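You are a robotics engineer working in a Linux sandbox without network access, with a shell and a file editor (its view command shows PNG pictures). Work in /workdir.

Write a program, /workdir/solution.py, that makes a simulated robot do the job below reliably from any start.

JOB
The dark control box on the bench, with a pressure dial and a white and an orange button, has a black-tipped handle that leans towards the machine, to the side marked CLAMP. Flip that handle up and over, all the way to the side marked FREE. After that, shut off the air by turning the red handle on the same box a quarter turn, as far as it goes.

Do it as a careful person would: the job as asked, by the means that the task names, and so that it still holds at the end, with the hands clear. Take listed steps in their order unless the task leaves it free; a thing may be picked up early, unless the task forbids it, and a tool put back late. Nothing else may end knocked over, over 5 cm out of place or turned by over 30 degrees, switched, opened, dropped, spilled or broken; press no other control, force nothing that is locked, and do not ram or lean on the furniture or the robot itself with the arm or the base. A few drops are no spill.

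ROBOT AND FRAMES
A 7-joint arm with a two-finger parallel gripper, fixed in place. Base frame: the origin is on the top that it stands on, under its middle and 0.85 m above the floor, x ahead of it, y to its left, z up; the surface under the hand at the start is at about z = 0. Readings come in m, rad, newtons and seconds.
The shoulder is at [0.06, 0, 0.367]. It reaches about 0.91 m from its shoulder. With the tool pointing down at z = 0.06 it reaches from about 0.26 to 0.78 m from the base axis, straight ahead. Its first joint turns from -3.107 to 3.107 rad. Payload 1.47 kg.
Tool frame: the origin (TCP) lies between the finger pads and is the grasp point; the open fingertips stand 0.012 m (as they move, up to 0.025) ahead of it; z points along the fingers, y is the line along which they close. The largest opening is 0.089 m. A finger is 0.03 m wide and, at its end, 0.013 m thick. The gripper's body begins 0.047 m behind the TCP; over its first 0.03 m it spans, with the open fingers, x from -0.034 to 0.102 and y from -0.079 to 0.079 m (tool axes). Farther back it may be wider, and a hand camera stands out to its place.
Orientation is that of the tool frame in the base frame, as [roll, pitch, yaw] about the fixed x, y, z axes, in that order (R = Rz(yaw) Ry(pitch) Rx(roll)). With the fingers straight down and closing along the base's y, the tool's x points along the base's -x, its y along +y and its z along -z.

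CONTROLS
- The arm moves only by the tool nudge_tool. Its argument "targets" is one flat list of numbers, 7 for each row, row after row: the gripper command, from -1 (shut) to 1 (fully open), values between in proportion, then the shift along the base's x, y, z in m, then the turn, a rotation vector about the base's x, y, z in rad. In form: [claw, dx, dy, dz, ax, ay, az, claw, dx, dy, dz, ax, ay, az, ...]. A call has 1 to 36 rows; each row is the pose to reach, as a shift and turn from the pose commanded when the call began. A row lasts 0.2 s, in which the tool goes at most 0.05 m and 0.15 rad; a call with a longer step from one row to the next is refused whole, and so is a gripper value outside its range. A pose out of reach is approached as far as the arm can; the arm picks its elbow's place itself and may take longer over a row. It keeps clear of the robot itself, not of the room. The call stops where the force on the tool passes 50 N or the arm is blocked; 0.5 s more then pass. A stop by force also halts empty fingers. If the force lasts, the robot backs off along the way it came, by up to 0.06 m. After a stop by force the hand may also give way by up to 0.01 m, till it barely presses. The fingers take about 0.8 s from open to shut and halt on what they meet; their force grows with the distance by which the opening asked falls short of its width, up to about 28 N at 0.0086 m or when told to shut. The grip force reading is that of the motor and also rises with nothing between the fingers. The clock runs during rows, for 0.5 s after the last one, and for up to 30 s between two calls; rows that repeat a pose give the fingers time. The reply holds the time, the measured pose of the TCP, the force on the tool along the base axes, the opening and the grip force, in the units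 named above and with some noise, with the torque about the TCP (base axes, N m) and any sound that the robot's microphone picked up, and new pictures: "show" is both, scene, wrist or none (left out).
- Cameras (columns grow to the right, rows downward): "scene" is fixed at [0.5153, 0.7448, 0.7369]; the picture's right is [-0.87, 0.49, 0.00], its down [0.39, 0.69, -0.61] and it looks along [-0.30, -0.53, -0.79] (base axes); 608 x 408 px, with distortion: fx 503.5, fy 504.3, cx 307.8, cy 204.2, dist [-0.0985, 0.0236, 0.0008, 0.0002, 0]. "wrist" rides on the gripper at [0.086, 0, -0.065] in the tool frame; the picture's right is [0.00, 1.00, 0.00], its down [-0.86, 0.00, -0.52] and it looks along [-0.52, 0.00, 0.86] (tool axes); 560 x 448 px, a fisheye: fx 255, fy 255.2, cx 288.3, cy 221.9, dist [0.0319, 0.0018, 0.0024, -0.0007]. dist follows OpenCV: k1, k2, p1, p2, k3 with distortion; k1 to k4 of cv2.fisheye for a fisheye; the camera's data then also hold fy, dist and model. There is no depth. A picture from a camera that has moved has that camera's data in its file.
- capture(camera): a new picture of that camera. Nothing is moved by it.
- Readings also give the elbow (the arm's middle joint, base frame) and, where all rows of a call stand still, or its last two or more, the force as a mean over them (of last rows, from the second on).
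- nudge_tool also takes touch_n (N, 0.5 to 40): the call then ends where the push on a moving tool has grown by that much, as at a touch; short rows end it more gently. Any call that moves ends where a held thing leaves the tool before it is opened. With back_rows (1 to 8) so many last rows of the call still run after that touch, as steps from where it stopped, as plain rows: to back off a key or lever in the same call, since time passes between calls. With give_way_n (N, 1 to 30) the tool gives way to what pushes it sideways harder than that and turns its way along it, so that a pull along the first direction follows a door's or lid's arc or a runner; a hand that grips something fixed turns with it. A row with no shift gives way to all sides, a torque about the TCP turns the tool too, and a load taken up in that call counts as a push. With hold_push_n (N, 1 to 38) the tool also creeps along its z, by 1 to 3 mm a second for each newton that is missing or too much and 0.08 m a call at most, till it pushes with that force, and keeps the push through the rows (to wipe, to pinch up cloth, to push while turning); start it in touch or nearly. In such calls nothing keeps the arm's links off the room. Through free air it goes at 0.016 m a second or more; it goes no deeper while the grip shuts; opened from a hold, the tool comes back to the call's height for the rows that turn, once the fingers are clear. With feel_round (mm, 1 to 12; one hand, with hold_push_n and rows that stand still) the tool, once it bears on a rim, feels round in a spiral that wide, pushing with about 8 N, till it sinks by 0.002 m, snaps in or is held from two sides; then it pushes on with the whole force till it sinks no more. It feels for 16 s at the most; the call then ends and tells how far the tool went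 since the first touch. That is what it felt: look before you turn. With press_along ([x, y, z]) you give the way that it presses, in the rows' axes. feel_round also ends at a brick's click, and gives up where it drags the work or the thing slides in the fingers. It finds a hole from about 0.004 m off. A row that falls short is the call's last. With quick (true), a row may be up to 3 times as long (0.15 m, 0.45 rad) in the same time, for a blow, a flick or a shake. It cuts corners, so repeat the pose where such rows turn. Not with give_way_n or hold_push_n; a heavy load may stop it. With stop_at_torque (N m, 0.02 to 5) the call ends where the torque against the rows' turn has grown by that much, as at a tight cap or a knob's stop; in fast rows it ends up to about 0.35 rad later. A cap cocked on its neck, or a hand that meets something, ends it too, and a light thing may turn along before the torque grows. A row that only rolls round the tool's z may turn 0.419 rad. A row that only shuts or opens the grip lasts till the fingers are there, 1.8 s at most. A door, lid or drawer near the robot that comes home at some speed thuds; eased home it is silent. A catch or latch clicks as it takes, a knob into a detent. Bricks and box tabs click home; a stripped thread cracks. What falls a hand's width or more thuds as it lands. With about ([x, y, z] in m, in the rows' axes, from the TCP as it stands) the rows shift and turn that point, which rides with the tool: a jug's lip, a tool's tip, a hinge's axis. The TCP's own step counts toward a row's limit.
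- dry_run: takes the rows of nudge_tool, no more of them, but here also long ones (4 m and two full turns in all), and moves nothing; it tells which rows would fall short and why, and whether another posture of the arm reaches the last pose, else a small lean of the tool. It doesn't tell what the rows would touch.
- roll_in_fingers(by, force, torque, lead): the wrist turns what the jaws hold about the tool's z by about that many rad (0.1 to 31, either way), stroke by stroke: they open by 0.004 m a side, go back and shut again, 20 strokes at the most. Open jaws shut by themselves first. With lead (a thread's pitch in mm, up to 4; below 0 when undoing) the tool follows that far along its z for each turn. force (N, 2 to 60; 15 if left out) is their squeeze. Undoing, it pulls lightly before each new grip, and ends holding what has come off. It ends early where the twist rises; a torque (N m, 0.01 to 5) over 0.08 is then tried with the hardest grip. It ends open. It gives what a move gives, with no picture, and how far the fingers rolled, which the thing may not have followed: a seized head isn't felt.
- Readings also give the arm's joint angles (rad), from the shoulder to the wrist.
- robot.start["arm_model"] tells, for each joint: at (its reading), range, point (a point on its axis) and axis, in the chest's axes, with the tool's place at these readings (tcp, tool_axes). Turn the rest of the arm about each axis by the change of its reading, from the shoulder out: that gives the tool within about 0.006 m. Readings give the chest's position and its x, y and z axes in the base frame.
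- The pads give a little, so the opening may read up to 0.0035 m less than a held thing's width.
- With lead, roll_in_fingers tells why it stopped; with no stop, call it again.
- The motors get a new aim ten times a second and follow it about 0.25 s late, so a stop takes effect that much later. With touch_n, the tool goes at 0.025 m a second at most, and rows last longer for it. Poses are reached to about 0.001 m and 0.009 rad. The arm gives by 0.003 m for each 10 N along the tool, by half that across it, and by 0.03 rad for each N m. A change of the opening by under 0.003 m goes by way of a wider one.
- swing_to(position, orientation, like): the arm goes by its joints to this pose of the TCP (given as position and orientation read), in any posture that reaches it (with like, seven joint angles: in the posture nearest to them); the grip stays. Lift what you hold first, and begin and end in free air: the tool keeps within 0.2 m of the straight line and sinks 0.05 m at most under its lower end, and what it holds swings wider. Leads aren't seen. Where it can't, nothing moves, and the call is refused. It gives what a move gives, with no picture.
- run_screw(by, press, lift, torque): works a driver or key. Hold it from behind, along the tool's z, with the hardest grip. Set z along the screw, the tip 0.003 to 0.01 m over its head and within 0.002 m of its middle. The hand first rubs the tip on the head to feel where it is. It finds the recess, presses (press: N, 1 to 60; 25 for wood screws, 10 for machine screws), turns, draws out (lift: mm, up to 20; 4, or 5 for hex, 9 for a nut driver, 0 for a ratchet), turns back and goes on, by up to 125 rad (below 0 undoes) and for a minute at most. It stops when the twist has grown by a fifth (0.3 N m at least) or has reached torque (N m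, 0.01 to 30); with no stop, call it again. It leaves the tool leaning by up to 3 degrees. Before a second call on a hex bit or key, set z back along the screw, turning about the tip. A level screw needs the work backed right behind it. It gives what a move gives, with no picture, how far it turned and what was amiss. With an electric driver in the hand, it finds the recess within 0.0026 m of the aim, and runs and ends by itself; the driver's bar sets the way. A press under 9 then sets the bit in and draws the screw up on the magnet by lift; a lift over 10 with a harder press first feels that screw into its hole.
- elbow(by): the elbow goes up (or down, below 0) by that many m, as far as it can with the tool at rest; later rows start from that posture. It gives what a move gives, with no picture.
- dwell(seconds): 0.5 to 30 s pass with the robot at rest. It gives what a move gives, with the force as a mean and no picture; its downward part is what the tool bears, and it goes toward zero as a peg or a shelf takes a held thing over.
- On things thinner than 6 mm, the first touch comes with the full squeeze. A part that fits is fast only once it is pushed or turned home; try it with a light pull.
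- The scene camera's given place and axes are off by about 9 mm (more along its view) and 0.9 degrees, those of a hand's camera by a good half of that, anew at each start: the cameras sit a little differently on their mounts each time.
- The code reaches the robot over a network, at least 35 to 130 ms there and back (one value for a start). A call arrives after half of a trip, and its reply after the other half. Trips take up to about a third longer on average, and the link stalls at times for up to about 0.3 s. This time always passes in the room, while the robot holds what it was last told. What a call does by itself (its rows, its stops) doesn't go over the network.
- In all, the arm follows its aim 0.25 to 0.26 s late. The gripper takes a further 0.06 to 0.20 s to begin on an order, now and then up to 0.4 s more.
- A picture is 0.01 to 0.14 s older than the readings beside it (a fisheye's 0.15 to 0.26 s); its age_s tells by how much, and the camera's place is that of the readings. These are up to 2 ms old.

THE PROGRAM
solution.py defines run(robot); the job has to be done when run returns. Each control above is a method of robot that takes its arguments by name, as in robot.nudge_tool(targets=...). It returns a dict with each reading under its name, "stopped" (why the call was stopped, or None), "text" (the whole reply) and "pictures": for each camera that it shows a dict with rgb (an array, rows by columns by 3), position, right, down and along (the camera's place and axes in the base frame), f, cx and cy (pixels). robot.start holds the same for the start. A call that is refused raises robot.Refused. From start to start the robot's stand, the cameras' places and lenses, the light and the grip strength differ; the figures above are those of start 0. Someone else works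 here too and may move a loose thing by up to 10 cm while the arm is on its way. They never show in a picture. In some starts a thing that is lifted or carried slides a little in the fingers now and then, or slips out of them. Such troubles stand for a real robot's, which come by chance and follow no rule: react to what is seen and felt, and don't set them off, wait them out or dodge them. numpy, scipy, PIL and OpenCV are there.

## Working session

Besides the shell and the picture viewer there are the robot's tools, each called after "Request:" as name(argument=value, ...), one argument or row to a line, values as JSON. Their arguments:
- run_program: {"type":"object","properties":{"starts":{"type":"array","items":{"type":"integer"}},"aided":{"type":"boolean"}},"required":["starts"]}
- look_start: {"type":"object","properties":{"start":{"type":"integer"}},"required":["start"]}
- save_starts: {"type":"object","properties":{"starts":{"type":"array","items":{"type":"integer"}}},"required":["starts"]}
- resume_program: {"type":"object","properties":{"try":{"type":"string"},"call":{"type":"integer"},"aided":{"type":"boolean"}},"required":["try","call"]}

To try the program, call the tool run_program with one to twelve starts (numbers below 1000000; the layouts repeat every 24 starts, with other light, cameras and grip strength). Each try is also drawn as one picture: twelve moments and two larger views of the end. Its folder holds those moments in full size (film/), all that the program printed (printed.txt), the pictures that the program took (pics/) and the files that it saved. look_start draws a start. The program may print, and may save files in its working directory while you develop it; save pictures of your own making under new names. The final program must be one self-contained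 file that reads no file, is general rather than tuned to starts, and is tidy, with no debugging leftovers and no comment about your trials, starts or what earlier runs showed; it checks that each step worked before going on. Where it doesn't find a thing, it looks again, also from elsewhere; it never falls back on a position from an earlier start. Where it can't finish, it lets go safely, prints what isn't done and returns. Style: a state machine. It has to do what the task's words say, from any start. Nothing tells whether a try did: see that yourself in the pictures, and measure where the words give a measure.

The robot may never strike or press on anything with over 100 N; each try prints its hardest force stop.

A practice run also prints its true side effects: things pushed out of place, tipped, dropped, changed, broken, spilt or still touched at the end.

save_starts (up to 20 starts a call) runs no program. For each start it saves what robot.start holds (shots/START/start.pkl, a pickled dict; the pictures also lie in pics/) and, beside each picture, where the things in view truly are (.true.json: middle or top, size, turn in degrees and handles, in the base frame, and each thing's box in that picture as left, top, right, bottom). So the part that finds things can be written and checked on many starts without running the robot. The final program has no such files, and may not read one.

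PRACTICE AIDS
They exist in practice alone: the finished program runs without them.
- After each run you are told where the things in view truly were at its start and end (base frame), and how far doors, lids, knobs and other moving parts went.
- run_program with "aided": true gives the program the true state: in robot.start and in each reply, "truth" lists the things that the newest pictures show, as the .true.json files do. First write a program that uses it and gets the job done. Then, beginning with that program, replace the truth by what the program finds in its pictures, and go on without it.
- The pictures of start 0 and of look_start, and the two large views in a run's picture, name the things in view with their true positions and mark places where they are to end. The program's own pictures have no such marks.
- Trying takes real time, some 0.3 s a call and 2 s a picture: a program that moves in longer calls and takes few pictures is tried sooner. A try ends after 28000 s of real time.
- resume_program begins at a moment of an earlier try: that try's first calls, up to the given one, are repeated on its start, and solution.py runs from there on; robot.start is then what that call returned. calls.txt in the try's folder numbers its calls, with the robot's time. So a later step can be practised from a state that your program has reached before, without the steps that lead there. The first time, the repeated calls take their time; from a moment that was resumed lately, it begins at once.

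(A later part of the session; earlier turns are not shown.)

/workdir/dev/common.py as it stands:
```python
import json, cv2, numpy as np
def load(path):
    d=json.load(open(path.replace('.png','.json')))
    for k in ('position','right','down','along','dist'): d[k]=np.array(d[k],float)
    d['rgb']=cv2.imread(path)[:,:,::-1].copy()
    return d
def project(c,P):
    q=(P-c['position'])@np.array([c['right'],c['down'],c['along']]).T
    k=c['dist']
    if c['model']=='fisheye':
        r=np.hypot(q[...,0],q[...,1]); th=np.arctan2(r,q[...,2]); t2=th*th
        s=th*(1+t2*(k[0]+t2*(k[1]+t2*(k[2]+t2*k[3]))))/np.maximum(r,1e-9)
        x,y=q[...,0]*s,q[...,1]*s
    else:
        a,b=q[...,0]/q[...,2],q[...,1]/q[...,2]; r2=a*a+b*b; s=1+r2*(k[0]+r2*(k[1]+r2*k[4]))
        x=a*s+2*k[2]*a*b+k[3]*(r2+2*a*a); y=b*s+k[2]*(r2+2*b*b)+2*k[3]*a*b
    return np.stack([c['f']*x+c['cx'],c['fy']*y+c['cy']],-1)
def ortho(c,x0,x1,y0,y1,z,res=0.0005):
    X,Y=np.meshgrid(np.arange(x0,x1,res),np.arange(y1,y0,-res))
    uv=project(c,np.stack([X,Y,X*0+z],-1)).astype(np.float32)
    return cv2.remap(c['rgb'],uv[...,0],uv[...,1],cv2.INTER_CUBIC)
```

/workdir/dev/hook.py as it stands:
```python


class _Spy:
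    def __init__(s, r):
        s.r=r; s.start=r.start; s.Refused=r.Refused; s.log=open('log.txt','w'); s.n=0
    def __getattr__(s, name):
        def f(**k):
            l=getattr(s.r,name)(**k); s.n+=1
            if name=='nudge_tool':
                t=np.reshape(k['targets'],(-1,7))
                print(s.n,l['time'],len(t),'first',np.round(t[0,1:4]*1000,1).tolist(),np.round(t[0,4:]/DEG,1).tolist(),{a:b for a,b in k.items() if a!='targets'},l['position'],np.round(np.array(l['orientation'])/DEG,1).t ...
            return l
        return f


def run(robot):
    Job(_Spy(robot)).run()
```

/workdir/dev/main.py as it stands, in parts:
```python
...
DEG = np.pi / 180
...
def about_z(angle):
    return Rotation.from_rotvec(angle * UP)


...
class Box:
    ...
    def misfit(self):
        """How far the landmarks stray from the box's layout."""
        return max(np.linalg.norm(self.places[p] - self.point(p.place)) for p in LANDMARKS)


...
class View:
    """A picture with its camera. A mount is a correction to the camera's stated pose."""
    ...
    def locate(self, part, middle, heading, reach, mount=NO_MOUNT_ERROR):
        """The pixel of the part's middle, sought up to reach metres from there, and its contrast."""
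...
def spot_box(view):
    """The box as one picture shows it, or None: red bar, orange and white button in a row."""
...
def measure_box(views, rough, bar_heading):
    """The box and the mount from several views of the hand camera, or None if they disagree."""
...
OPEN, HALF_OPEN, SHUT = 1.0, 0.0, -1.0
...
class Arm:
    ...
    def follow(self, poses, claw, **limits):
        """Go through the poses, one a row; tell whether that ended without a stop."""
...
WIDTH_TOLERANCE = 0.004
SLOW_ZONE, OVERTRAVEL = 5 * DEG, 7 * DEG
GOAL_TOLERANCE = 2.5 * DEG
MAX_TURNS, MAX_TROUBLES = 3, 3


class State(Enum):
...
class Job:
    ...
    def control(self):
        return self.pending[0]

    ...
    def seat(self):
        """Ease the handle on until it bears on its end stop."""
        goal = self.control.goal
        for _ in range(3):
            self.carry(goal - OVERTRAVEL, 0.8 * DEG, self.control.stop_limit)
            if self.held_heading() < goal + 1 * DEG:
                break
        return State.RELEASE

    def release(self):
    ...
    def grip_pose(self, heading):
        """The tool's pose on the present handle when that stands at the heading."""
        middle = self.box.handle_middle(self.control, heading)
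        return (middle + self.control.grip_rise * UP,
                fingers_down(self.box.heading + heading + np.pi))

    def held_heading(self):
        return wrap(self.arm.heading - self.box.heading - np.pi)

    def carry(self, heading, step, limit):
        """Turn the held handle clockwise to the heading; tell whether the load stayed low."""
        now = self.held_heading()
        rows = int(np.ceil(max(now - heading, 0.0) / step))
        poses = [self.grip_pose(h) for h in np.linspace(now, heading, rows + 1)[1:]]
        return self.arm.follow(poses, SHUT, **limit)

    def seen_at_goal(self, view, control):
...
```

```bash
cd /workdir; sed 's/ J .*//' runs/006_start6/log.txt | sed -n 7,26p
```

```text
11 21.8 16 first [14.4, -4.2, -2.9] [-0.8, 0.2, 7.3] {} [0.4972, 0.3857, 0.1807] [-179.8, 0.0, 120.2] F [0.1, 0.2, 0.6] [0.21, 0.11, 0.2] T [-0.04, -0.01, 0.01] 0.044  
13 23.8 5 first [-12.5, 21.8, -26.5] [0.1, -0.1, -0.3] {} [0.4726, 0.4302, 0.1269] [179.9, 0.2, 119.6] F [-0.2, -0.2, 0.3] [-0.04, 0.5, -0.19] T [0.0, -0.02, 0.0] 0.044  
14 26.5 11 first [-0.1, -0.1, -4.9] [0.0, 0.0, 0.0] {'touch_n': 5} [0.4721, 0.428, 0.0888] [179.7, -0.2, 119.7] F [0.0, 0.3, -0.1] [0.27, 0.17, -0.18] T [-0.03, 0.01, 0.0] 0.044  
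15 27.9 1 first [0.0, 0.0, 0.0] [0.0, 0.0, 0.0] {} [0.4722, 0.428, 0.0888] [179.7, -0.2, 119.7] F [-0.9, -0.5, 0.6] [-0.01, -0.15, -0.11] T [-0.08, -0.25, 0.11] 0.0158  
16 31.7 16 first [-3.7, -0.7, -1.1] [-0.3, 0.2, -3.4] {'touch_n': 15} [0.4075, 0.4252, 0.0888] [-179.8, 0.0, 65.2] F [-2.7, -5.2, 3.7] None T [0.25, -0.09, 0.02] 0.0158  
17 33.0 16 first [-0.6, 1.7, -1.1] [-0.1, -0.2, -0.8] {'touch_n': 6} [0.4056, 0.4262, 0.0888] [-179.9, 0.0, 63.7] F [-2.1, -1.1, -0.2] None T [0.37, -0.23, -0.09] 0.0158 stopped in row 4: the force on t 
18 34.2 14 first [-0.4, 1.6, -1.1] [-0.0, -0.1, -0.8] {'touch_n': 6} [0.4049, 0.4266, 0.089] [-179.8, 0.0, 62.9] F [-2.4, -1.7, 3.5] None T [-0.39, 0.2, -0.08] 0.0158 stopped in row 3: the force on t 
19 35.1 13 first [-0.6, 1.6, -1.3] [-0.1, -0.2, -0.7] {'touch_n': 6} [0.404, 0.4269, 0.0887] [-179.8, 0.0, 62.3] F [-2.3, -0.3, 1.6] None T [-0.34, 0.2, -0.18] 0.0158 stopped in row 2: the force on t click
20 36.3 1 first [0.0, 0.0, 0.0] [0.0, 0.0, 0.0] {} [0.4043, 0.4267, 0.0887] [-179.8, 0.0, 62.3] F [0.5, -0.2, -0.1] [-0.25, 0.11, 0.28] T [-0.01, 0.02, 0.01] 0.0439  
21 38.1 6 first [0.0, 0.0, 28.8] [0.0, 0.0, 0.0] {} [0.4042, 0.4278, 0.1744] [-179.8, 0.0, 62.3] F [0.3, 0.3, 0.1] [-0.19, 0.23, 0.22] T [0.0, 0.02, 0.0] 0.0439  
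22 39.7 5 first [-11.9, -22.5, 3.2] [-0.0, -0.1, 0.0] {} [0.3795, 0.3812, 0.1812] [-179.8, 0.0, 62.3] F [-0.6, 0.1, -0.5] [-0.09, -0.08, 0.36] T [0.01, -0.01, 0.0] 0.0439  
24 44.4 19 first [-4.9, 5.9, -0.0] [0.0, -0.0, 7.4] {} [0.3025, 0.4747, 0.1816] [180.0, 0.3, -179.9] F [0.5, 0.0, -0.1] [0.02, -0.13, 0.15] T [0.02, -0.04, 0.01] 0.0439  
26 46.6 6 first [-29.2, 0.0, -16.2] [0.0, 0.1, -0.0] {} [0.2132, 0.4741, 0.1335] [180.0, -0.2, -179.6] F [0.3, -0.4, -0.1] [-0.35, -0.08, -0.14] T [0.02, -0.03, -0.01] 0.0439  
27 49.6 12 first [0.2, 0.1, -4.5] [0.0, -0.0, -0.1] {'touch_n': 5} [0.2159, 0.4752, 0.0918] [179.6, -0.3, 179.9] F [0.4, -0.7, 0.9] [-0.14, 0.13, -0.18] T [-0.02, -0.02, -0.02] 0.0439  
28 51.0 1 first [0.0, 0.0, 0.0] [0.0, 0.0, 0.0] {} [0.2162, 0.4748, 0.0917] [179.7, 0.1, -180.0] F [-0.1, -1.2, 0.0] [0.09, -0.84, 0.65] T [0.04, 0.01, 0.02] 0.0121  
29 56.5 25 first [-1.4, -0.1, 1.3] [-0.3, 0.1, -3.4] {'stop_at_torque': 0.6} [0.2151, 0.4741, 0.092] [-179.7, 0.2, 95.2] F [1.0, -4.8, -1.4] None T [0.34, 0.04, 0.15] 0.0121  
30 59.3 16 first [-0.3, 0.6, 1.0] [0.2, -0.3, -0.8] {'stop_at_torque': 0.35} [0.2149, 0.4741, 0.092] [-180.0, 0.1, 89.9] F [-0.1, -2.2, -0.7] None T [0.47, 0.03, 0.13] 0.0121 stopped in row 9: the torque gre 
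31 60.6 1 first [0.0, 0.0, 0.0] [0.0, 0.0, 0.0] {} [0.2149, 0.4741, 0.092] [-180.0, 0.1, 90.0] F [-1.0, 0.5, -0.4] [-0.25, -0.34, -0.17] T [0.01, 0.01, 0.01] 0.0449  
32 62.4 6 first [0.0, 0.0, 27.7] [0.0, 0.0, 0.0] {} [0.2141, 0.4741, 0.1755] [-180.0, 0.1, 90.0] F [0.1, -0.5, 0.4] [0.02, -0.17, 0.64] T [0.01, -0.02, -0.01] 0.0449  
33 64.2 6 first [0.1, -28.6, 1.8] [0.0, -0.0, -0.0] {} [0.2141, 0.3882, 0.181] [179.9, -0.1, 89.9] F [0.5, 0.4, -0.2] [-0.21, -0.29, -0.11] T [0.03, 0.02, 0.0] 0.0449  
```

```bash
cd /workdir; python3 - <<'E'
s=open('dev/main.py').read()
s=s.replace('''        """Ease the handle on until it bears on its end stop."""
        goal = self.control.goal
        for _ in range(3):
            self.carry(goal - OVERTRAVEL, 0.8 * DEG, self.control.stop_limit)
            if self.held_heading() < goal + 1 * DEG:
                break
        return State.RELEASE
''','''        """Ease the handle on with light pushes until it goes no further."""
        goal = self.control.goal
        for _ in range(MAX_PUSHES):
            before = self.held_heading()
            self.carry(goal - OVERTRAVEL, 0.8 * DEG, self.control.stop_limit)
            after = self.held_heading()
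            if before - after < STALL and after < goal + GOAL_TOLERANCE:
                break
        return State.RELEASE
''')
s=s.replace('''        now = self.held_heading()
        rows = int(np.ceil(max(now - heading, 0.0) / step))
        poses = [self.grip_pose(h) for h in np.linspace(now, heading, rows + 1)[1:]]
        return self.arm.follow(poses, SHUT, **limit)
''','''        angle = max(self.held_heading() - heading, 0.0)
        pivot = self.box.places[self.control.pivot]
        turns = [about_z(-a) for a in np.linspace(0, angle, int(np.ceil(angle / step)) + 1)[1:]]
        poses = [(pivot + turn.apply(self.arm.position - pivot), turn * self.arm.rotation)
                 for turn in turns]
        return self.arm.follow(poses, SHUT, **limit)
''')
s=s.replace('''SLOW_ZONE, OVERTRAVEL = 5 * DEG, 7 * DEG
GOAL_TOLERANCE = 2.5 * DEG
MAX_TURNS, MAX_TROUBLES = 3, 3
''','''SLOW_ZONE, OVERTRAVEL, STALL = 5 * DEG, 7 * DEG, 0.6 * DEG
GOAL_TOLERANCE = 2.5 * DEG
MAX_PUSHES, MAX_TURNS, MAX_TROUBLES = 5, 3, 3
''')
open('dev/main.py','w').write(s)
E
cat dev/main.py dev/hook.py > solution.py
cat > dev/summ.sh <<'E'
for d in "$@"; do echo "== $d"; sed 's/ J .*//' $d/log.txt | grep -E "touch_n|stop_at" | sed -E 's/first \[[^]]*\] \[[^]]*\]//; s/stopped in//'; done
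E
```

```text
(no output)
```

Request:
run_program(
  starts=[6,25,16,11],
)

```text
start 6: the program ran to its end; ended at 73 s after 39 calls; force stops 0; side effects: none; picture: runs/007_start6/film.png
truly, at the start (base frame, m): clamp lever middle [0.452, 0.463, 0.075], turned to 60.0 degrees (shut 0.0, open 60.0); air valve middle [0.215, 0.475, 0.075], turned to 90.0 degrees (shut 0.0, open 90.0); gauge lift lever middle [0.058, 0.395, 0.192], turned to -0.0 degrees (shut 0.0, open 55.0); gauge plunger middle [0.01, 0.42, 0.104], slid to -0.0 (shut 0.0, open 0.025); height comparator middle [0.01, 0.445, 0.125], turned -90.0 degrees; gauge block middle [-0.04, 0.295, 0.02], turned 0.0 degrees; gauge block middle [0.015, 0.295, 0.015], turned 0.0 degrees; tool holder middle [-0.225, 0.475, 0.125], turned 0.0 degrees; rejected bracket middle [0.115, 0.355, 0.018], turned -82.0 degrees; rubber stamp middle [-0.2, 0.34, 0.039], turned 0.0 degrees; sponge middle [-0.13, 0.225, 0.016]; drilled bracket middle [0.106, 0.238, 0.022], turned -2.0 degrees; chip brush middle [-0.062, 0.155, 0.008], turned 0.0 degrees; drilled bracket middle [0.106, 0.16, 0.022], turned 3.0 degrees; finished parts tray middle [0.17, 0.2, 0.012], turned -90.0 degrees; load tilt button middle [0.28, 0.465, 0.053], slid to -0.0 (shut 0.0, open 0.004)
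truly, at the end (base frame, m): clamp lever middle [0.422, 0.463, 0.075], turned to -0.0 degrees (shut 0.0, open 60.0); air valve middle [0.215, 0.475, 0.075], turned to 0.0 degrees (shut 0.0, open 90.0); pressure gauge needle middle [0.302, 0.509, 0.085], turned to -119.4 degrees (shut -121.0, open 121.0); level button middle [0.338, 0.465, 0.053], slid to -0.0 (shut 0.0, open 0.004); load tilt button middle [0.28, 0.465, 0.053], slid to -0.0 (shut 0.0, open 0.004); undrilled bracket middle [0.338, 0.24, 0.022], turned -4.0 degrees; gauge lift lever middle [0.058, 0.395, 0.192], turned to -0.0 degrees (shut 0.0, open 55.0); undrilled bracket middle [0.4, 0.238, 0.022], turned 1.0 degrees; undrilled bracket middle [0.462, 0.239, 0.022], turned -3.0 degrees; rejected bracket middle [0.115, 0.355, 0.018], turned -82.0 degrees; blank parts tray middle [0.4, 0.2, 0.012], turned -90.0 degrees; undrilled bracket middle [0.338, 0.159, 0.022], turned 3.0 degrees; undrilled bracket middle [0.4, 0.16, 0.022], turned -1.0 degrees; finished parts tray middle [0.17, 0.2, 0.012], turned -90.0 degrees; gauge plunger middle [0.01, 0.42, 0.104], slid to -0.0 (shut 0.0, open 0.025); first gripper left jaw middle [0.575, 0.316, 0.013], slid to 0.0 (shut 0.0, open 0.005)
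truly, parts that move: clamp lever turns from 0 (shut) to 60 (open) degrees: 60 at the start, -0 to 60 on the way, -0 at the end; air valve turns from 0 (shut) to 90 (open) degrees: 90 at the start, -0 to 90 on the way, 0 at the end; gauge lift lever turns from 0 (shut) to 55 (open) degrees: -0 at the start, -0 to -0 on the way, -0 at the end; gauge plunger slides from 0 (shut) to 25 (open) mm: -0 at the start, -0 to -0 on the way, -0 at the end; load tilt button slides from 0 (shut) to 4 (open) mm: -0 at the start, -0 to -0 on the way, -0 at the end; level button slides from 0 (shut) to 4 (open) mm: -0 at the start, -0 to -0 on the way, -0 at the end; first gripper left jaw slides from 0 (shut) to 5 (open) mm: 0 at the start, 0 to 0 on the way, 0 at the end; first gripper right jaw slides from 0 (shut) to 5 (open) mm: 0 at the start, 0 to 0 on the way, 0 at the end
Box measured: red handle at [0.2143 0.4749 0.0745], lever's hub at [0.4377 0.4908 0.0664].
Still to turn to flip the black-tipped lever from CLAMP to FREE: 58.8 degrees.
Still to turn to flip the black-tipped lever from CLAMP to FREE: -0.5 degrees.
Still to turn to shut off the air with the red handle: 90.0 degrees.
Still to turn to shut off the air with the red handle: -0.5 degrees.
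Still to turn to flip the black-tipped lever from CLAMP to FREE: -0.5 degrees.
Still to turn to shut off the air with the red handle: -0.0 degrees.
Done: the lever is at FREE and the air is shut off.

start 25: the program ran to its end; ended at 69 s after 35 calls; force stops 0; side effects: none; picture: runs/007_start25/film.png
truly, at the start (base frame, m): clamp lever middle [0.552, 0.463, 0.075], turned to 60.0 degrees (shut 0.0, open 60.0); air valve middle [0.315, 0.475, 0.075], turned to 90.0 degrees (shut 0.0, open 90.0); undrilled bracket middle [0.438, 0.159, 0.022], turned 3.0 degrees; undrilled bracket middle [0.5, 0.16, 0.022], turned -1.0 degrees; undrilled bracket middle [0.438, 0.24, 0.022], turned -4.0 degrees; undrilled bracket middle [0.562, 0.158, 0.022], turned 4.0 degrees; blank parts tray middle [0.5, 0.2, 0.012], turned -90.0 degrees; undrilled bracket middle [0.5, 0.238, 0.022], turned 1.0 degrees; finished parts tray middle [0.27, 0.2, 0.012], turned -90.0 degrees; undrilled bracket middle [0.562, 0.239, 0.022], turned -3.0 degrees; drilled bracket middle [0.206, 0.16, 0.022], turned 3.0 degrees; drilled bracket middle [0.206, 0.238, 0.022], turned -2.0 degrees; second gripper left jaw middle [0.675, 0.124, 0.013], slid to 0.0 (shut 0.0, open 0.005); gauge lift lever middle [0.158, 0.395, 0.192], turned to -0.0 degrees (shut 0.0, open 55.0); second gripper right jaw middle [0.705, 0.124, 0.013], slid to 0.0 (shut 0.0, open 0.005); double gripper middle [0.676, 0.22, 0.023], turned -90.0 degrees
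truly, at the end (base frame, m): clamp lever middle [0.522, 0.463, 0.075], turned to -0.0 degrees (shut 0.0, open 60.0); air valve middle [0.315, 0.475, 0.075], turned to 0.0 degrees (shut 0.0, open 90.0); pressure gauge needle middle [0.402, 0.509, 0.085], turned to -119.4 degrees (shut -121.0, open 121.0); level button middle [0.438, 0.465, 0.053], slid to -0.0 (shut 0.0, open 0.004); load tilt button middle [0.38, 0.465, 0.053], slid to -0.0 (shut 0.0, open 0.004); undrilled bracket middle [0.438, 0.24, 0.022], turned -4.0 degrees; gauge lift lever middle [0.158, 0.395, 0.192], turned to -0.0 degrees (shut 0.0, open 55.0); undrilled bracket middle [0.5, 0.238, 0.022], turned 1.0 degrees; undrilled bracket middle [0.562, 0.239, 0.022], turned -3.0 degrees; rejected bracket middle [0.215, 0.355, 0.018], turned -82.0 degrees; blank parts tray middle [0.5, 0.2, 0.012], turned -90.0 degrees; undrilled bracket middle [0.438, 0.159, 0.022], turned 3.0 degrees; undrilled bracket middle [0.5, 0.16, 0.022], turned -1.0 degrees; finished parts tray middle [0.27, 0.2, 0.012], turned -90.0 degrees; gauge plunger middle [0.11, 0.42, 0.104], slid to -0.0 (shut 0.0, open 0.025); first gripper left jaw middle [0.675, 0.316, 0.013], slid to 0.0 (shut 0.0, open 0.005)
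truly, parts that move: clamp lever turns from 0 (shut) to 60 (open) degrees: 60 at the start, -0 to 60 on the way, -0 at the end; air valve turns from 0 (shut) to 90 (open) degrees: 90 at the start, -0 to 90 on the way, 0 at the end; second gripper left jaw slides from 0 (shut) to 5 (open) mm: 0 at the start, 0 to 0 on the way, 0 at the end; gauge lift lever turns from 0 (shut) to 55 (open) degrees: -0 at the start, -0 to -0 on the way, -0 at the end; second gripper right jaw slides from 0 (shut) to 5 (open) mm: 0 at the start, 0 to 0 on the way, 0 at the end; level button slides from 0 (shut) to 4 (open) mm: -0 at the start, -0 to -0 on the way, -0 at the end; load tilt button slides from 0 (shut) to 4 (open) mm: -0 at the start, -0 to -0 on the way, -0 at the end; gauge plunger slides from 0 (shut) to 25 (open) mm: -0 at the start, -0 to -0 on the way, -0 at the end
Box measured: red handle at [0.315  0.4752 0.0758], lever's hub at [0.5364 0.4905 0.0677].
Still to turn to flip the black-tipped lever from CLAMP to FREE: 60.0 degrees.
Still to turn to flip the black-tipped lever from CLAMP to FREE: 0.3 degrees.
Still to turn to shut off the air with the red handle: 90.2 degrees.
Still to turn to shut off the air with the red handle: -0.0 degrees.
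Still to turn to flip the black-tipped lever from CLAMP to FREE: -0.2 degrees.
Still to turn to shut off the air with the red handle: 0.2 degrees.
Done: the lever is at FREE and the air is shut off.

start 16: the program ran to its end; ended at 68 s after 36 calls; force stops 0; side effects: none; picture: runs/007_start16/film.png
truly, at the start (base frame, m): clamp lever middle [0.552, 0.463, 0.075], turned to 60.0 degrees (shut 0.0, open 60.0); air valve middle [0.315, 0.475, 0.075], turned to 90.0 degrees (shut 0.0, open 90.0); gauge lift lever middle [0.158, 0.395, 0.192], turned to -0.0 degrees (shut 0.0, open 55.0); gauge plunger middle [0.11, 0.42, 0.104], slid to -0.0 (shut 0.0, open 0.025); rejected bracket middle [0.215, 0.355, 0.018], turned -82.0 degrees; drilled bracket middle [0.206, 0.238, 0.022], turned -2.0 degrees; height comparator middle [0.11, 0.445, 0.125], turned -90.0 degrees; load tilt button middle [0.38, 0.465, 0.053], slid to -0.0 (shut 0.0, open 0.004); gauge block middle [0.115, 0.295, 0.015], turned 0.0 degrees; finished parts tray middle [0.27, 0.2, 0.012], turned -90.0 degrees; drilled bracket middle [0.206, 0.16, 0.022], turned 3.0 degrees; gauge block middle [0.06, 0.295, 0.02], turned 0.0 degrees; level button middle [0.438, 0.465, 0.053], slid to -0.0 (shut 0.0, open 0.004); undrilled bracket middle [0.438, 0.24, 0.022], turned -4.0 degrees; undrilled bracket middle [0.438, 0.159, 0.022], turned 3.0 degrees; chip brush middle [0.038, 0.155, 0.008], turned 0.0 degrees
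truly, at the end (base frame, m): clamp lever middle [0.522, 0.463, 0.075], turned to -0.0 degrees (shut 0.0, open 60.0); air valve middle [0.315, 0.475, 0.075], turned to 0.0 degrees (shut 0.0, open 90.0); pressure gauge needle middle [0.402, 0.509, 0.085], turned to -119.4 degrees (shut -121.0, open 121.0); level button middle [0.438, 0.465, 0.053], slid to -0.0 (shut 0.0, open 0.004); load tilt button middle [0.38, 0.465, 0.053], slid to -0.0 (shut 0.0, open 0.004); undrilled bracket middle [0.438, 0.24, 0.022], turned -4.0 degrees; gauge lift lever middle [0.158, 0.395, 0.192], turned to -0.0 degrees (shut 0.0, open 55.0); undrilled bracket middle [0.5, 0.238, 0.022], turned 1.0 degrees; undrilled bracket middle [0.562, 0.239, 0.022], turned -3.0 degrees; blank parts tray middle [0.5, 0.2, 0.012], turned -90.0 degrees; rejected bracket middle [0.215, 0.355, 0.018], turned -82.0 degrees; undrilled bracket middle [0.438, 0.159, 0.022], turned 3.0 degrees; undrilled bracket middle [0.5, 0.16, 0.022], turned -1.0 degrees; finished parts tray middle [0.27, 0.2, 0.012], turned -90.0 degrees; first gripper left jaw middle [0.675, 0.316, 0.013], slid to 0.0 (shut 0.0, open 0.005); gauge plunger middle [0.11, 0.42, 0.104], slid to -0.0 (shut 0.0, open 0.025)
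truly, parts that move: clamp lever turns from 0 (shut) to 60 (open) degrees: 60 at the start, -0 to 60 on the way, -0 at the end; air valve turns from 0 (shut) to 90 (open) degrees: 90 at the start, 0 to 90 on the way, 0 at the end; gauge lift lever turns from 0 (shut) to 55 (open) degrees: -0 at the start, -0 to -0 on the way, -0 at the end; gauge plunger slides from 0 (shut) to 25 (open) mm: -0 at the start, -0 to -0 on the way, -0 at the end; load tilt button slides from 0 (shut) to 4 (open) mm: -0 at the start, -0 to -0 on the way, -0 at the end; level button slides from 0 (shut) to 4 (open) mm: -0 at the start, -0 to -0 on the way, -0 at the end; first gripper left jaw slides from 0 (shut) to 5 (open) mm: 0 at the start, 0 to 0 on the way, 0 at the end; first gripper right jaw slides from 0 (shut) to 5 (open) mm: 0 at the start, 0 to 0 on the way, 0 at the end
Box measured: red handle at [0.3153 0.4751 0.0757], lever's hub at [0.5377 0.4899 0.0675].
Still to turn to flip the black-tipped lever from CLAMP to FREE: 60.0 degrees.
Still to turn to flip the black-tipped lever from CLAMP to FREE: -0.2 degrees.
Still to turn to shut off the air with the red handle: 90.2 degrees.
Still to turn to shut off the air with the red handle: 0.5 degrees.
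Still to turn to flip the black-tipped lever from CLAMP to FREE: -0.2 degrees.
Still to turn to shut off the air with the red handle: -0.0 degrees.
Done: the lever is at FREE and the air is shut off.

start 11: the program ran to its end; ended at 71 s after 39 calls; force stops 0; side effects: none; picture: runs/007_start11/film.png
truly, at the start (base frame, m): clamp lever middle [0.502, 0.463, 0.075], turned to 60.0 degrees (shut 0.0, open 60.0); air valve middle [0.265, 0.475, 0.075], turned to 90.0 degrees (shut 0.0, open 90.0); gauge lift lever middle [0.108, 0.395, 0.192], turned to -0.0 degrees (shut 0.0, open 55.0); gauge plunger middle [0.06, 0.42, 0.104], slid to -0.0 (shut 0.0, open 0.025); height comparator middle [0.06, 0.445, 0.125], turned -90.0 degrees; tool holder middle [-0.175, 0.475, 0.125], turned 0.0 degrees; gauge block middle [0.01, 0.295, 0.02], turned 0.0 degrees; gauge block middle [0.065, 0.295, 0.015], turned 0.0 degrees; rubber stamp middle [-0.15, 0.34, 0.039], turned 0.0 degrees; sponge middle [-0.08, 0.225, 0.016]; rejected bracket middle [0.165, 0.355, 0.018], turned -82.0 degrees; tool holder middle [-0.26, 0.475, 0.13], turned 0.0 degrees; drilled bracket middle [0.156, 0.238, 0.022], turned -2.0 degrees; chip brush middle [-0.012, 0.155, 0.008], turned 0.0 degrees; drilled bracket middle [0.156, 0.16, 0.022], turned 3.0 degrees; finished parts tray middle [0.22, 0.2, 0.012], turned -90.0 degrees
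truly, at the end (base frame, m): clamp lever middle [0.472, 0.463, 0.075], turned to -0.0 degrees (shut 0.0, open 60.0); air valve middle [0.265, 0.475, 0.075], turned to 0.0 degrees (shut 0.0, open 90.0); pressure gauge needle middle [0.352, 0.509, 0.085], turned to -119.4 degrees (shut -121.0, open 121.0); level button middle [0.388, 0.465, 0.053], slid to -0.0 (shut 0.0, open 0.004); load tilt button middle [0.33, 0.465, 0.053], slid to -0.0 (shut 0.0, open 0.004); undrilled bracket middle [0.388, 0.24, 0.022], turned -4.0 degrees; gauge lift lever middle [0.108, 0.395, 0.192], turned to -0.0 degrees (shut 0.0, open 55.0); undrilled bracket middle [0.45, 0.238, 0.022], turned 1.0 degrees; undrilled bracket middle [0.512, 0.239, 0.022], turned -3.0 degrees; blank parts tray middle [0.45, 0.2, 0.012], turned -90.0 degrees; rejected bracket middle [0.165, 0.355, 0.018], turned -82.0 degrees; undrilled bracket middle [0.388, 0.159, 0.022], turned 3.0 degrees; undrilled bracket middle [0.45, 0.16, 0.022], turned -1.0 degrees; finished parts tray middle [0.22, 0.2, 0.012], turned -90.0 degrees; gauge plunger middle [0.06, 0.42, 0.104], slid to -0.0 (shut 0.0, open 0.025); first gripper left jaw middle [0.625, 0.316, 0.013], slid to 0.0 (shut 0.0, open 0.005)
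truly, parts that move: clamp lever turns from 0 (shut) to 60 (open) degrees: 60 at the start, -0 to 60 on the way, -0 at the end; air valve turns from 0 (shut) to 90 (open) degrees: 90 at the start, 0 to 90 on the way, 0 at the end; gauge lift lever turns from 0 (shut) to 55 (open) degrees: -0 at the start, -0 to -0 on the way, -0 at the end; gauge plunger slides from 0 (shut) to 25 (open) mm: -0 at the start, -0 to -0 on the way, -0 at the end; level button slides from 0 (shut) to 4 (open) mm: -0 at the start, -0 to -0 on the way, -0 at the end; load tilt button slides from 0 (shut) to 4 (open) mm: -0 at the start, -0 to -0 on the way, -0 at the end; first gripper left jaw slides from 0 (shut) to 5 (open) mm: 0 at the start, 0 to 0 on the way, 0 at the end; first gripper right jaw slides from 0 (shut) to 5 (open) mm: 0 at the start, 0 to 0 on the way, 0 at the end
Box measured: red handle at [0.2637 0.4749 0.0752], lever's hub at [0.488  0.4902 0.0671].
Still to turn to flip the black-tipped lever from CLAMP to FREE: 59.0 degrees.
Still to turn to flip the black-tipped lever from CLAMP to FREE: -0.7 degrees.
Still to turn to shut off the air with the red handle: 90.0 degrees.
Still to turn to shut off the air with the red handle: -0.5 degrees.
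Still to turn to flip the black-tipped lever from CLAMP to FREE: -0.2 degrees.
Still to turn to shut off the air with the red handle: 0.2 degrees.
Done: the lever is at FREE and the air is shut off.
```

```bash
cd /workdir; bash dev/summ.sh runs/007_start6 runs/007_start11 runs/007_start25 | cut -c1-210
```

```text
== runs/007_start6
14 26.0 11  {'touch_n': 5} [0.4713, 0.4286, 0.0892] [-179.9, 0.1, 118.9] F [-0.2, -0.2, 0.1] [-0.01, 0.11, -0.06] T [0.03, 0.02, -0.02] 0.044  
16 31.2 16  {'touch_n': 15} [0.4076, 0.426, 0.0892] [179.9, -0.1, 65.0] F [-0.3, -0.8, 2.2] None T [0.28, -0.15, -0.01] 0.0158  
17 33.8 15  {'touch_n': 6} [0.4019, 0.4291, 0.0892] [179.8, -0.1, 59.7] F [-1.4, -2.2, 4.3] None T [-0.33, 0.16, 0.29] 0.0158  row 10: the force on  click
18 35.6 9  {'touch_n': 6} [0.4022, 0.4295, 0.0891] [180.0, 0.0, 57.9] F [1.4, -0.5, 0.7] None T [0.11, 0.08, 0.55] 0.0168  row 6: the force on t 
19 37.2 6  {'touch_n': 6} [0.4023, 0.4297, 0.089] [-179.7, 0.0, 57.3] F [1.4, 0.3, 0.0] None T [-0.2, 0.1, 0.6] 0.0168  row 5: the force on t 
20 38.9 6  {'touch_n': 6} [0.4026, 0.4301, 0.0889] [-179.3, 0.1, 56.5] F [2.5, 0.7, -0.2] None T [0.61, 0.06, 0.72] 0.0171  row 6: the force on t 
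21 40.7 5  {'touch_n': 6} [0.4031, 0.4306, 0.0889] [-179.3, 0.1, 54.7] F [2.5, -0.4, -0.1] None T [0.43, 0.07, 0.56] 0.0178  row 5: the force on t 
29 55.2 11  {'touch_n': 5} [0.2142, 0.4746, 0.0935] [-180.0, -0.1, -179.7] F [-0.2, 0.0, 0.3] [0.17, 0.24, 0.0] T [-0.02, 0.03, -0.02] 0.0443  
31 62.1 25  {'stop_at_torque': 0.6} [0.215, 0.4759, 0.0938] [179.9, -0.2, 95.4] F [1.8, 0.2, 0.6] None T [-0.04, 0.12, 0.05] 0.0121  
32 64.6 16  {'stop_at_torque': 0.35} [0.215, 0.4759, 0.0938] [179.8, -0.3, 89.9] F [1.2, 1.0, 0.3] None T [-0.17, -0.07, 0.0] 0.0121  row 10: the torque gr 
33 65.7 9  {'stop_at_torque': 0.35} [0.215, 0.4759, 0.0938] [179.8, -0.3, 89.9] F [0.3, -0.3, 0.6] None T [-0.24, 0.0, 0.03] 0.0121  row 3: the torque gre 
== runs/007_start11
14 26.3 12  {'touch_n': 5} [0.5213, 0.4277, 0.0864] [-179.9, 0.2, 119.1] F [-0.8, 0.2, -0.9] [0.21, 0.05, 0.1] T [0.02, 0.01, -0.01] 0.044  
16 31.4 16  {'touch_n': 15} [0.4572, 0.4262, 0.0867] [179.9, -0.3, 64.8] F [-1.1, -1.2, 0.3] None T [0.14, -0.06, -0.09] 0.0157  
17 33.2 15  {'touch_n': 6} [0.4531, 0.4285, 0.0867] [180.0, -0.2, 61.1] F [-1.3, -2.9, 0.9] None T [0.35, -0.2, -0.02] 0.0157  row 6: the force on t click
18 34.2 11  {'touch_n': 6} [0.4523, 0.4289, 0.0865] [-179.9, 0.0, 60.3] F [-2.2, -1.9, -0.2] None T [0.37, -0.21, 0.1] 0.0157  row 3: the force on t 
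19 35.9 10  {'touch_n': 6} [0.4521, 0.4294, 0.0864] [180.0, 0.2, 59.1] F [0.0, -1.0, -0.7] None T [0.06, 0.1, 0.46] 0.016  row 6: the force on t 
20 37.6 8  {'touch_n': 6} [0.4523, 0.4297, 0.0864] [-179.6, 0.2, 58.4] F [1.8, 0.1, 0.1] None T [0.33, 0.08, 0.8] 0.0164  row 5: the force on t 
21 39.3 7  {'touch_n': 6} [0.4526, 0.4301, 0.0864] [-179.4, 0.2, 57.3] F [1.6, -1.1, 0.2] None T [0.29, 0.07, 0.77] 0.0167  row 6: the force on t 
29 53.7 11  {'touch_n': 5} [0.2624, 0.4781, 0.0954] [-180.0, -0.1, -179.9] F [-0.1, 0.9, 1.5] [0.29, -0.1, 0.18] T [0.01, 0.0, 0.02] 0.044  
31 60.6 25  {'stop_at_torque': 0.6} [0.2649, 0.4779, 0.0948] [-179.9, 0.1, 95.3] F [-0.5, -3.7, 2.5] None T [0.0, 0.19, 0.14] 0.012  
32 62.9 16  {'stop_at_torque': 0.35} [0.2651, 0.4779, 0.0948] [179.9, 0.0, 89.9] F [1.1, 0.0, 0.3] None T [0.15, -0.16, 0.12] 0.012  row 10: the torque gr 
33 64.0 9  {'stop_at_torque': 0.35} [0.2651, 0.4779, 0.0948] [180.0, 0.1, 90.0] F [-0.3, -0.3, -0.2] None T [0.51, 0.03, 0.14] 0.012  row 3: the torque gre 
== runs/007_start25
13 25.1 11  {'touch_n': 5} [0.5708, 0.4297, 0.0885] [-179.8, -0.1, 120.2] F [0.4, -0.3, -0.1] [0.04, 0.08, 0.16] T [0.02, 0.04, -0.01] 0.0441  
15 30.4 16  {'touch_n': 15} [0.5076, 0.4271, 0.0885] [179.9, -0.2, 65.1] F [3.1, 2.1, -0.3] None T [-0.1, -0.02, -0.24] 0.0155  
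16 33.2 15  {'touch_n': 6} [0.5023, 0.4299, 0.0883] [179.9, -0.2, 59.7] F [0.8, 0.3, 0.1] None T [0.36, -0.05, 0.47] 0.0155  row 11: the force on  click
17 34.9 9  {'touch_n': 6} [0.5024, 0.43, 0.0883] [-179.9, -0.1, 59.2] F [2.0, -1.1, 0.2] None T [0.44, 0.11, 0.73] 0.016  row 5: the force on t 
25 49.8 12  {'touch_n': 5} [0.3143, 0.4759, 0.0928] [-179.9, 0.1, -179.7] F [-0.4, 0.9, -0.5] [0.07, 0.0, 0.18] T [0.01, 0.01, 0.03] 0.0445  
27 56.9 25  {'stop_at_torque': 0.6} [0.3151, 0.475, 0.0933] [179.9, -0.3, 95.5] F [1.8, -2.5, 0.8] None T [-0.05, 0.15, 0.14] 0.012  
28 59.7 16  {'stop_at_torque': 0.35} [0.315, 0.475, 0.0933] [179.8, -0.3, 89.9] F [0.5, -0.5, -0.3] None T [0.04, 0.03, 0.06] 0.012  row 10: the torque gr 
29 60.8 9  {'stop_at_torque': 0.35} [0.315, 0.475, 0.0933] [179.8, -0.3, 89.9] F [-0.3, 0.1, 1.1] None T [0.1, 0.06, 0.1] 0.012  row 3: the torque gre 
```

```bash
cd /workdir; sed -n '1,8p;17,24p' runs/007_start11/log.txt | sed -E 's/F \[.*T \[[^]]*\]//' | cut -c1-230
cat > dev/test_fit.py <<'E'
import sys,glob,time; sys.path.insert(0,'dev')
import numpy as np, main as S
from common import load
np.set_printoptions(precision=1,suppress=True,linewidth=200)
for d in sorted(glob.glob(sys.argv[1])):
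    fs=sorted(glob.glob(d+'/pics/*_wrist.png'))[1:5]
    V=[S.View(load(f)) for f in fs]; t=time.time()
    rough=S.spot_box(V[0]); box,m=S.measure_box(V,rough,0.0); t=time.time()-t
    v=box.places[S.RED_BAR]; x=0.215+round((v[0]-0.215)/0.05)*0.05
    e=[];c=[]
    for view in V:
        for p in S.LANDMARKS:
            px,k=view.locate(p,box.places[p],box.heading,0.005,m); e.append(np.hypot(*(px-view.project(box.places[p],m)[0]))); c.append(k)
    print(d[5:],(v-[x,0.475,0.076])*1000,(box.places[S.HUB]-[x+0.222,0.49,0.068])*1000,f'h={box.heading/S.DEG:.2f} misfit={box.misfit()*1000:.1f} err={np.mean(e):.2f}/{max(e):.2f} minc={min(c):.2f} t={t:.1f}',m*1000)
E
python3 dev/test_fit.py 'runs/00[5-7]*'
```

```text
1 1.9 6 first [0.0, 0.0, 30.5] [0.0, 0.0, 0.0] {} [-0.0019, 0.3762, 0.3511] [180.0, 0.0, -180.0]  0.0887   J [1.616, -0.314, 0.106, 2.29, 0.035, 1.166, -1.438]
2 5.3 14 first [36.3, 6.9, -0.1] [0.0, 0.9, -0.1] {} [0.3979, 0.4497, 0.3475] [-179.9, -9.8, 179.4]  0.0887   J [1.161, 0.422, -0.374, 1.438, 0.278, 1.433, -2.379]
3 7.0 6 first [-0.3, 0.6, -36.6] [0.0, 0.1, -0.1] {} [0.3957, 0.4554, 0.2407] [-179.9, -10.2, 178.9]  0.0887   J [1.173, 0.513, -0.358, 1.614, 0.333, 1.182, -2.424]
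5 10.6 14 first [-1.2, -3.2, -3.6] [1.0, 1.1, -7.1] {} [0.3833, 0.4196, 0.1997] [179.7, -25.2, 100.4]  0.0887   J [1.234, 0.281, -0.41, 2.185, 0.887, 0.592, -1.621]
7 12.9 8 first [-1.9, 5.0, 7.6] [-7.0, -0.6, -1.9] {} [0.3738, 0.4455, 0.238] [-179.8, 10.3, 90.1]  0.0887   J [1.511, 0.534, -0.632, 1.672, 0.216, 1.183, -0.744]
9 16.2 13 first [-1.7, 0.4, -2.0] [1.8, -1.2, -6.4] {} [0.3587, 0.4492, 0.2175] [179.9, -10.1, 25.5]  0.0887   J [1.833, 0.41, -0.866, 2.066, 0.337, 0.677, 0.337]
11 21.4 16 first [14.6, -5.0, -2.8] [-0.8, 0.3, 7.3] {} [0.5476, 0.385, 0.181] [179.9, -0.2, 120.1]  0.044   J [0.983, 0.705, -0.408, 1.525, 0.319, 0.974, -1.616]
13 23.3 5 first [-12.7, 21.8, -26.7] [-0.1, -0.0, -0.5] {} [0.5237, 0.4279, 0.1284] [-179.9, 0.2, 119.1]  0.044   J [1.042, 0.829, -0.391, 1.478, 0.36, 0.909, -1.538]
22 40.6 1 first [0.0, 0.0, 0.0] [0.0, 0.0, 0.0] {} [0.4526, 0.43, 0.0863] [-179.4, 0.2, 56.3]  0.044   J [1.311, 0.824, -0.56, 1.717, 0.6, 0.782, -0.527]
23 42.4 6 first [0.0, 0.0, 29.6] [0.0, 0.0, 0.0] {} [0.4525, 0.4299, 0.1746] [-179.4, 0.2, 56.3]  0.044   J [1.354, 0.656, -0.63, 1.717, 0.478, 0.93, -0.456]
24 43.9 5 first [-15.2, -21.0, 3.0] [-0.1, -0.3, 0.5] {} [0.4213, 0.3899, 0.1807] [179.8, 0.0, 57.2]  0.044   J [1.477, 0.503, -0.712, 1.958, 0.433, 0.836, -0.468]
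26 48.8 20 first [-4.2, 5.0, 0.0] [-0.0, 0.0, 7.2] {} [0.3514, 0.4729, 0.1812] [179.9, 0.1, 180.0]  0.044   J [1.267, 0.475, -0.276, 1.868, 0.169, 0.82, -2.238]
28 50.9 6 first [-29.2, 0.7, -16.0] [-0.0, 0.0, 0.0] {} [0.2642, 0.472, 0.133] [-180.0, -0.1, -179.9]  0.044   J [1.401, 0.456, -0.244, 2.061, 0.18, 0.646, -2.108]
29 53.7 11 first [-0.1, 0.4, -5.0] [-0.0, -0.0, -0.0] {'touch_n': 5} [0.2624, 0.4781, 0.0954] [-180.0, -0.1, -179.9]  0.044   J [1.375, 0.552, -0.206, 2.037, 0.202, 0.572, -2.115]
30 55.0 1 first [0.0, 0.0, 0.0] [0.0, 0.0, 0.0] {} [0.2626, 0.4751, 0.0948] [-179.6, -0.2, 180.0]  0.012   J [1.377, 0.55, -0.208, 2.042, 0.201, 0.576, -2.114]
31 60.6 25 first [0.0, 0.1, 0.0] [0.0, 0.0, -3.4] {'stop_at_torque': 0.6} [0.2649, 0.4779, 0.0948] [-179.9, 0.1, 95.3]  0.012   J [1.641, 0.613, -0.482, 2.018, 0.476, 0.625, -0.826]
005_start18 [-1.1  0.4 -1. ] [ 1.1  0.6 -2. ] h=0.03 misfit=4.0 err=0.13/0.32 minc=0.24 t=2.1 [ 6.7  0.   1.6  2.   6.6 -4.3]
005_start33 [-0.7  0.6 -1.3] [ 1.   0.6 -1.7] h=-0.02 misfit=2.0 err=0.14/0.22 minc=0.31 t=1.8 [ 0.1 -0.7 -3.1  7.   3.1 -1.2]
005_start6 [ 0.1 -0.3 -0.7] [ 0.5  0.6 -0.8] h=0.22 misfit=2.4 err=0.11/0.20 minc=0.26 t=1.6 [  6.4   2.   -0.9   7.  -11.6  -3. ]
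006_start6 [-0.2 -0.3 -1. ] [ 0.3  0.5 -0.8] h=0.20 misfit=2.2 err=0.12/0.22 minc=0.25 t=1.3 [  6.9   1.7  -0.8   6.1 -13.6  -3.5]
007_start11 [-1.3 -0.1 -0.8] [ 1.   0.2 -0.9] h=0.03 misfit=2.4 err=0.19/0.57 minc=0.27 t=1.4 [-3.7 -4.5  8.4  2.7 -6.6  3.6]
007_start16 [ 0.3  0.1 -0.3] [ 0.7 -0.1 -0.5] h=-0.07 misfit=2.6 err=0.22/0.51 minc=0.26 t=1.7 [ -1.2  -1.    1.4 -14.7  -0.    1.3]
007_start25 [ 0.   0.2 -0.2] [-0.6  0.5 -0.3] h=0.10 misfit=2.5 err=0.12/0.32 minc=0.26 t=1.5 [ 2.3  3.2  6.   7.6  4.7 -0.7]
007_start6 [-0.7 -0.1 -1.5] [ 0.7  0.8 -1.6] h=0.22 misfit=2.4 err=0.16/0.61 minc=0.25 t=1.6 [  6.9   1.8  -1.1   6.8 -13.9  -3.8]
```

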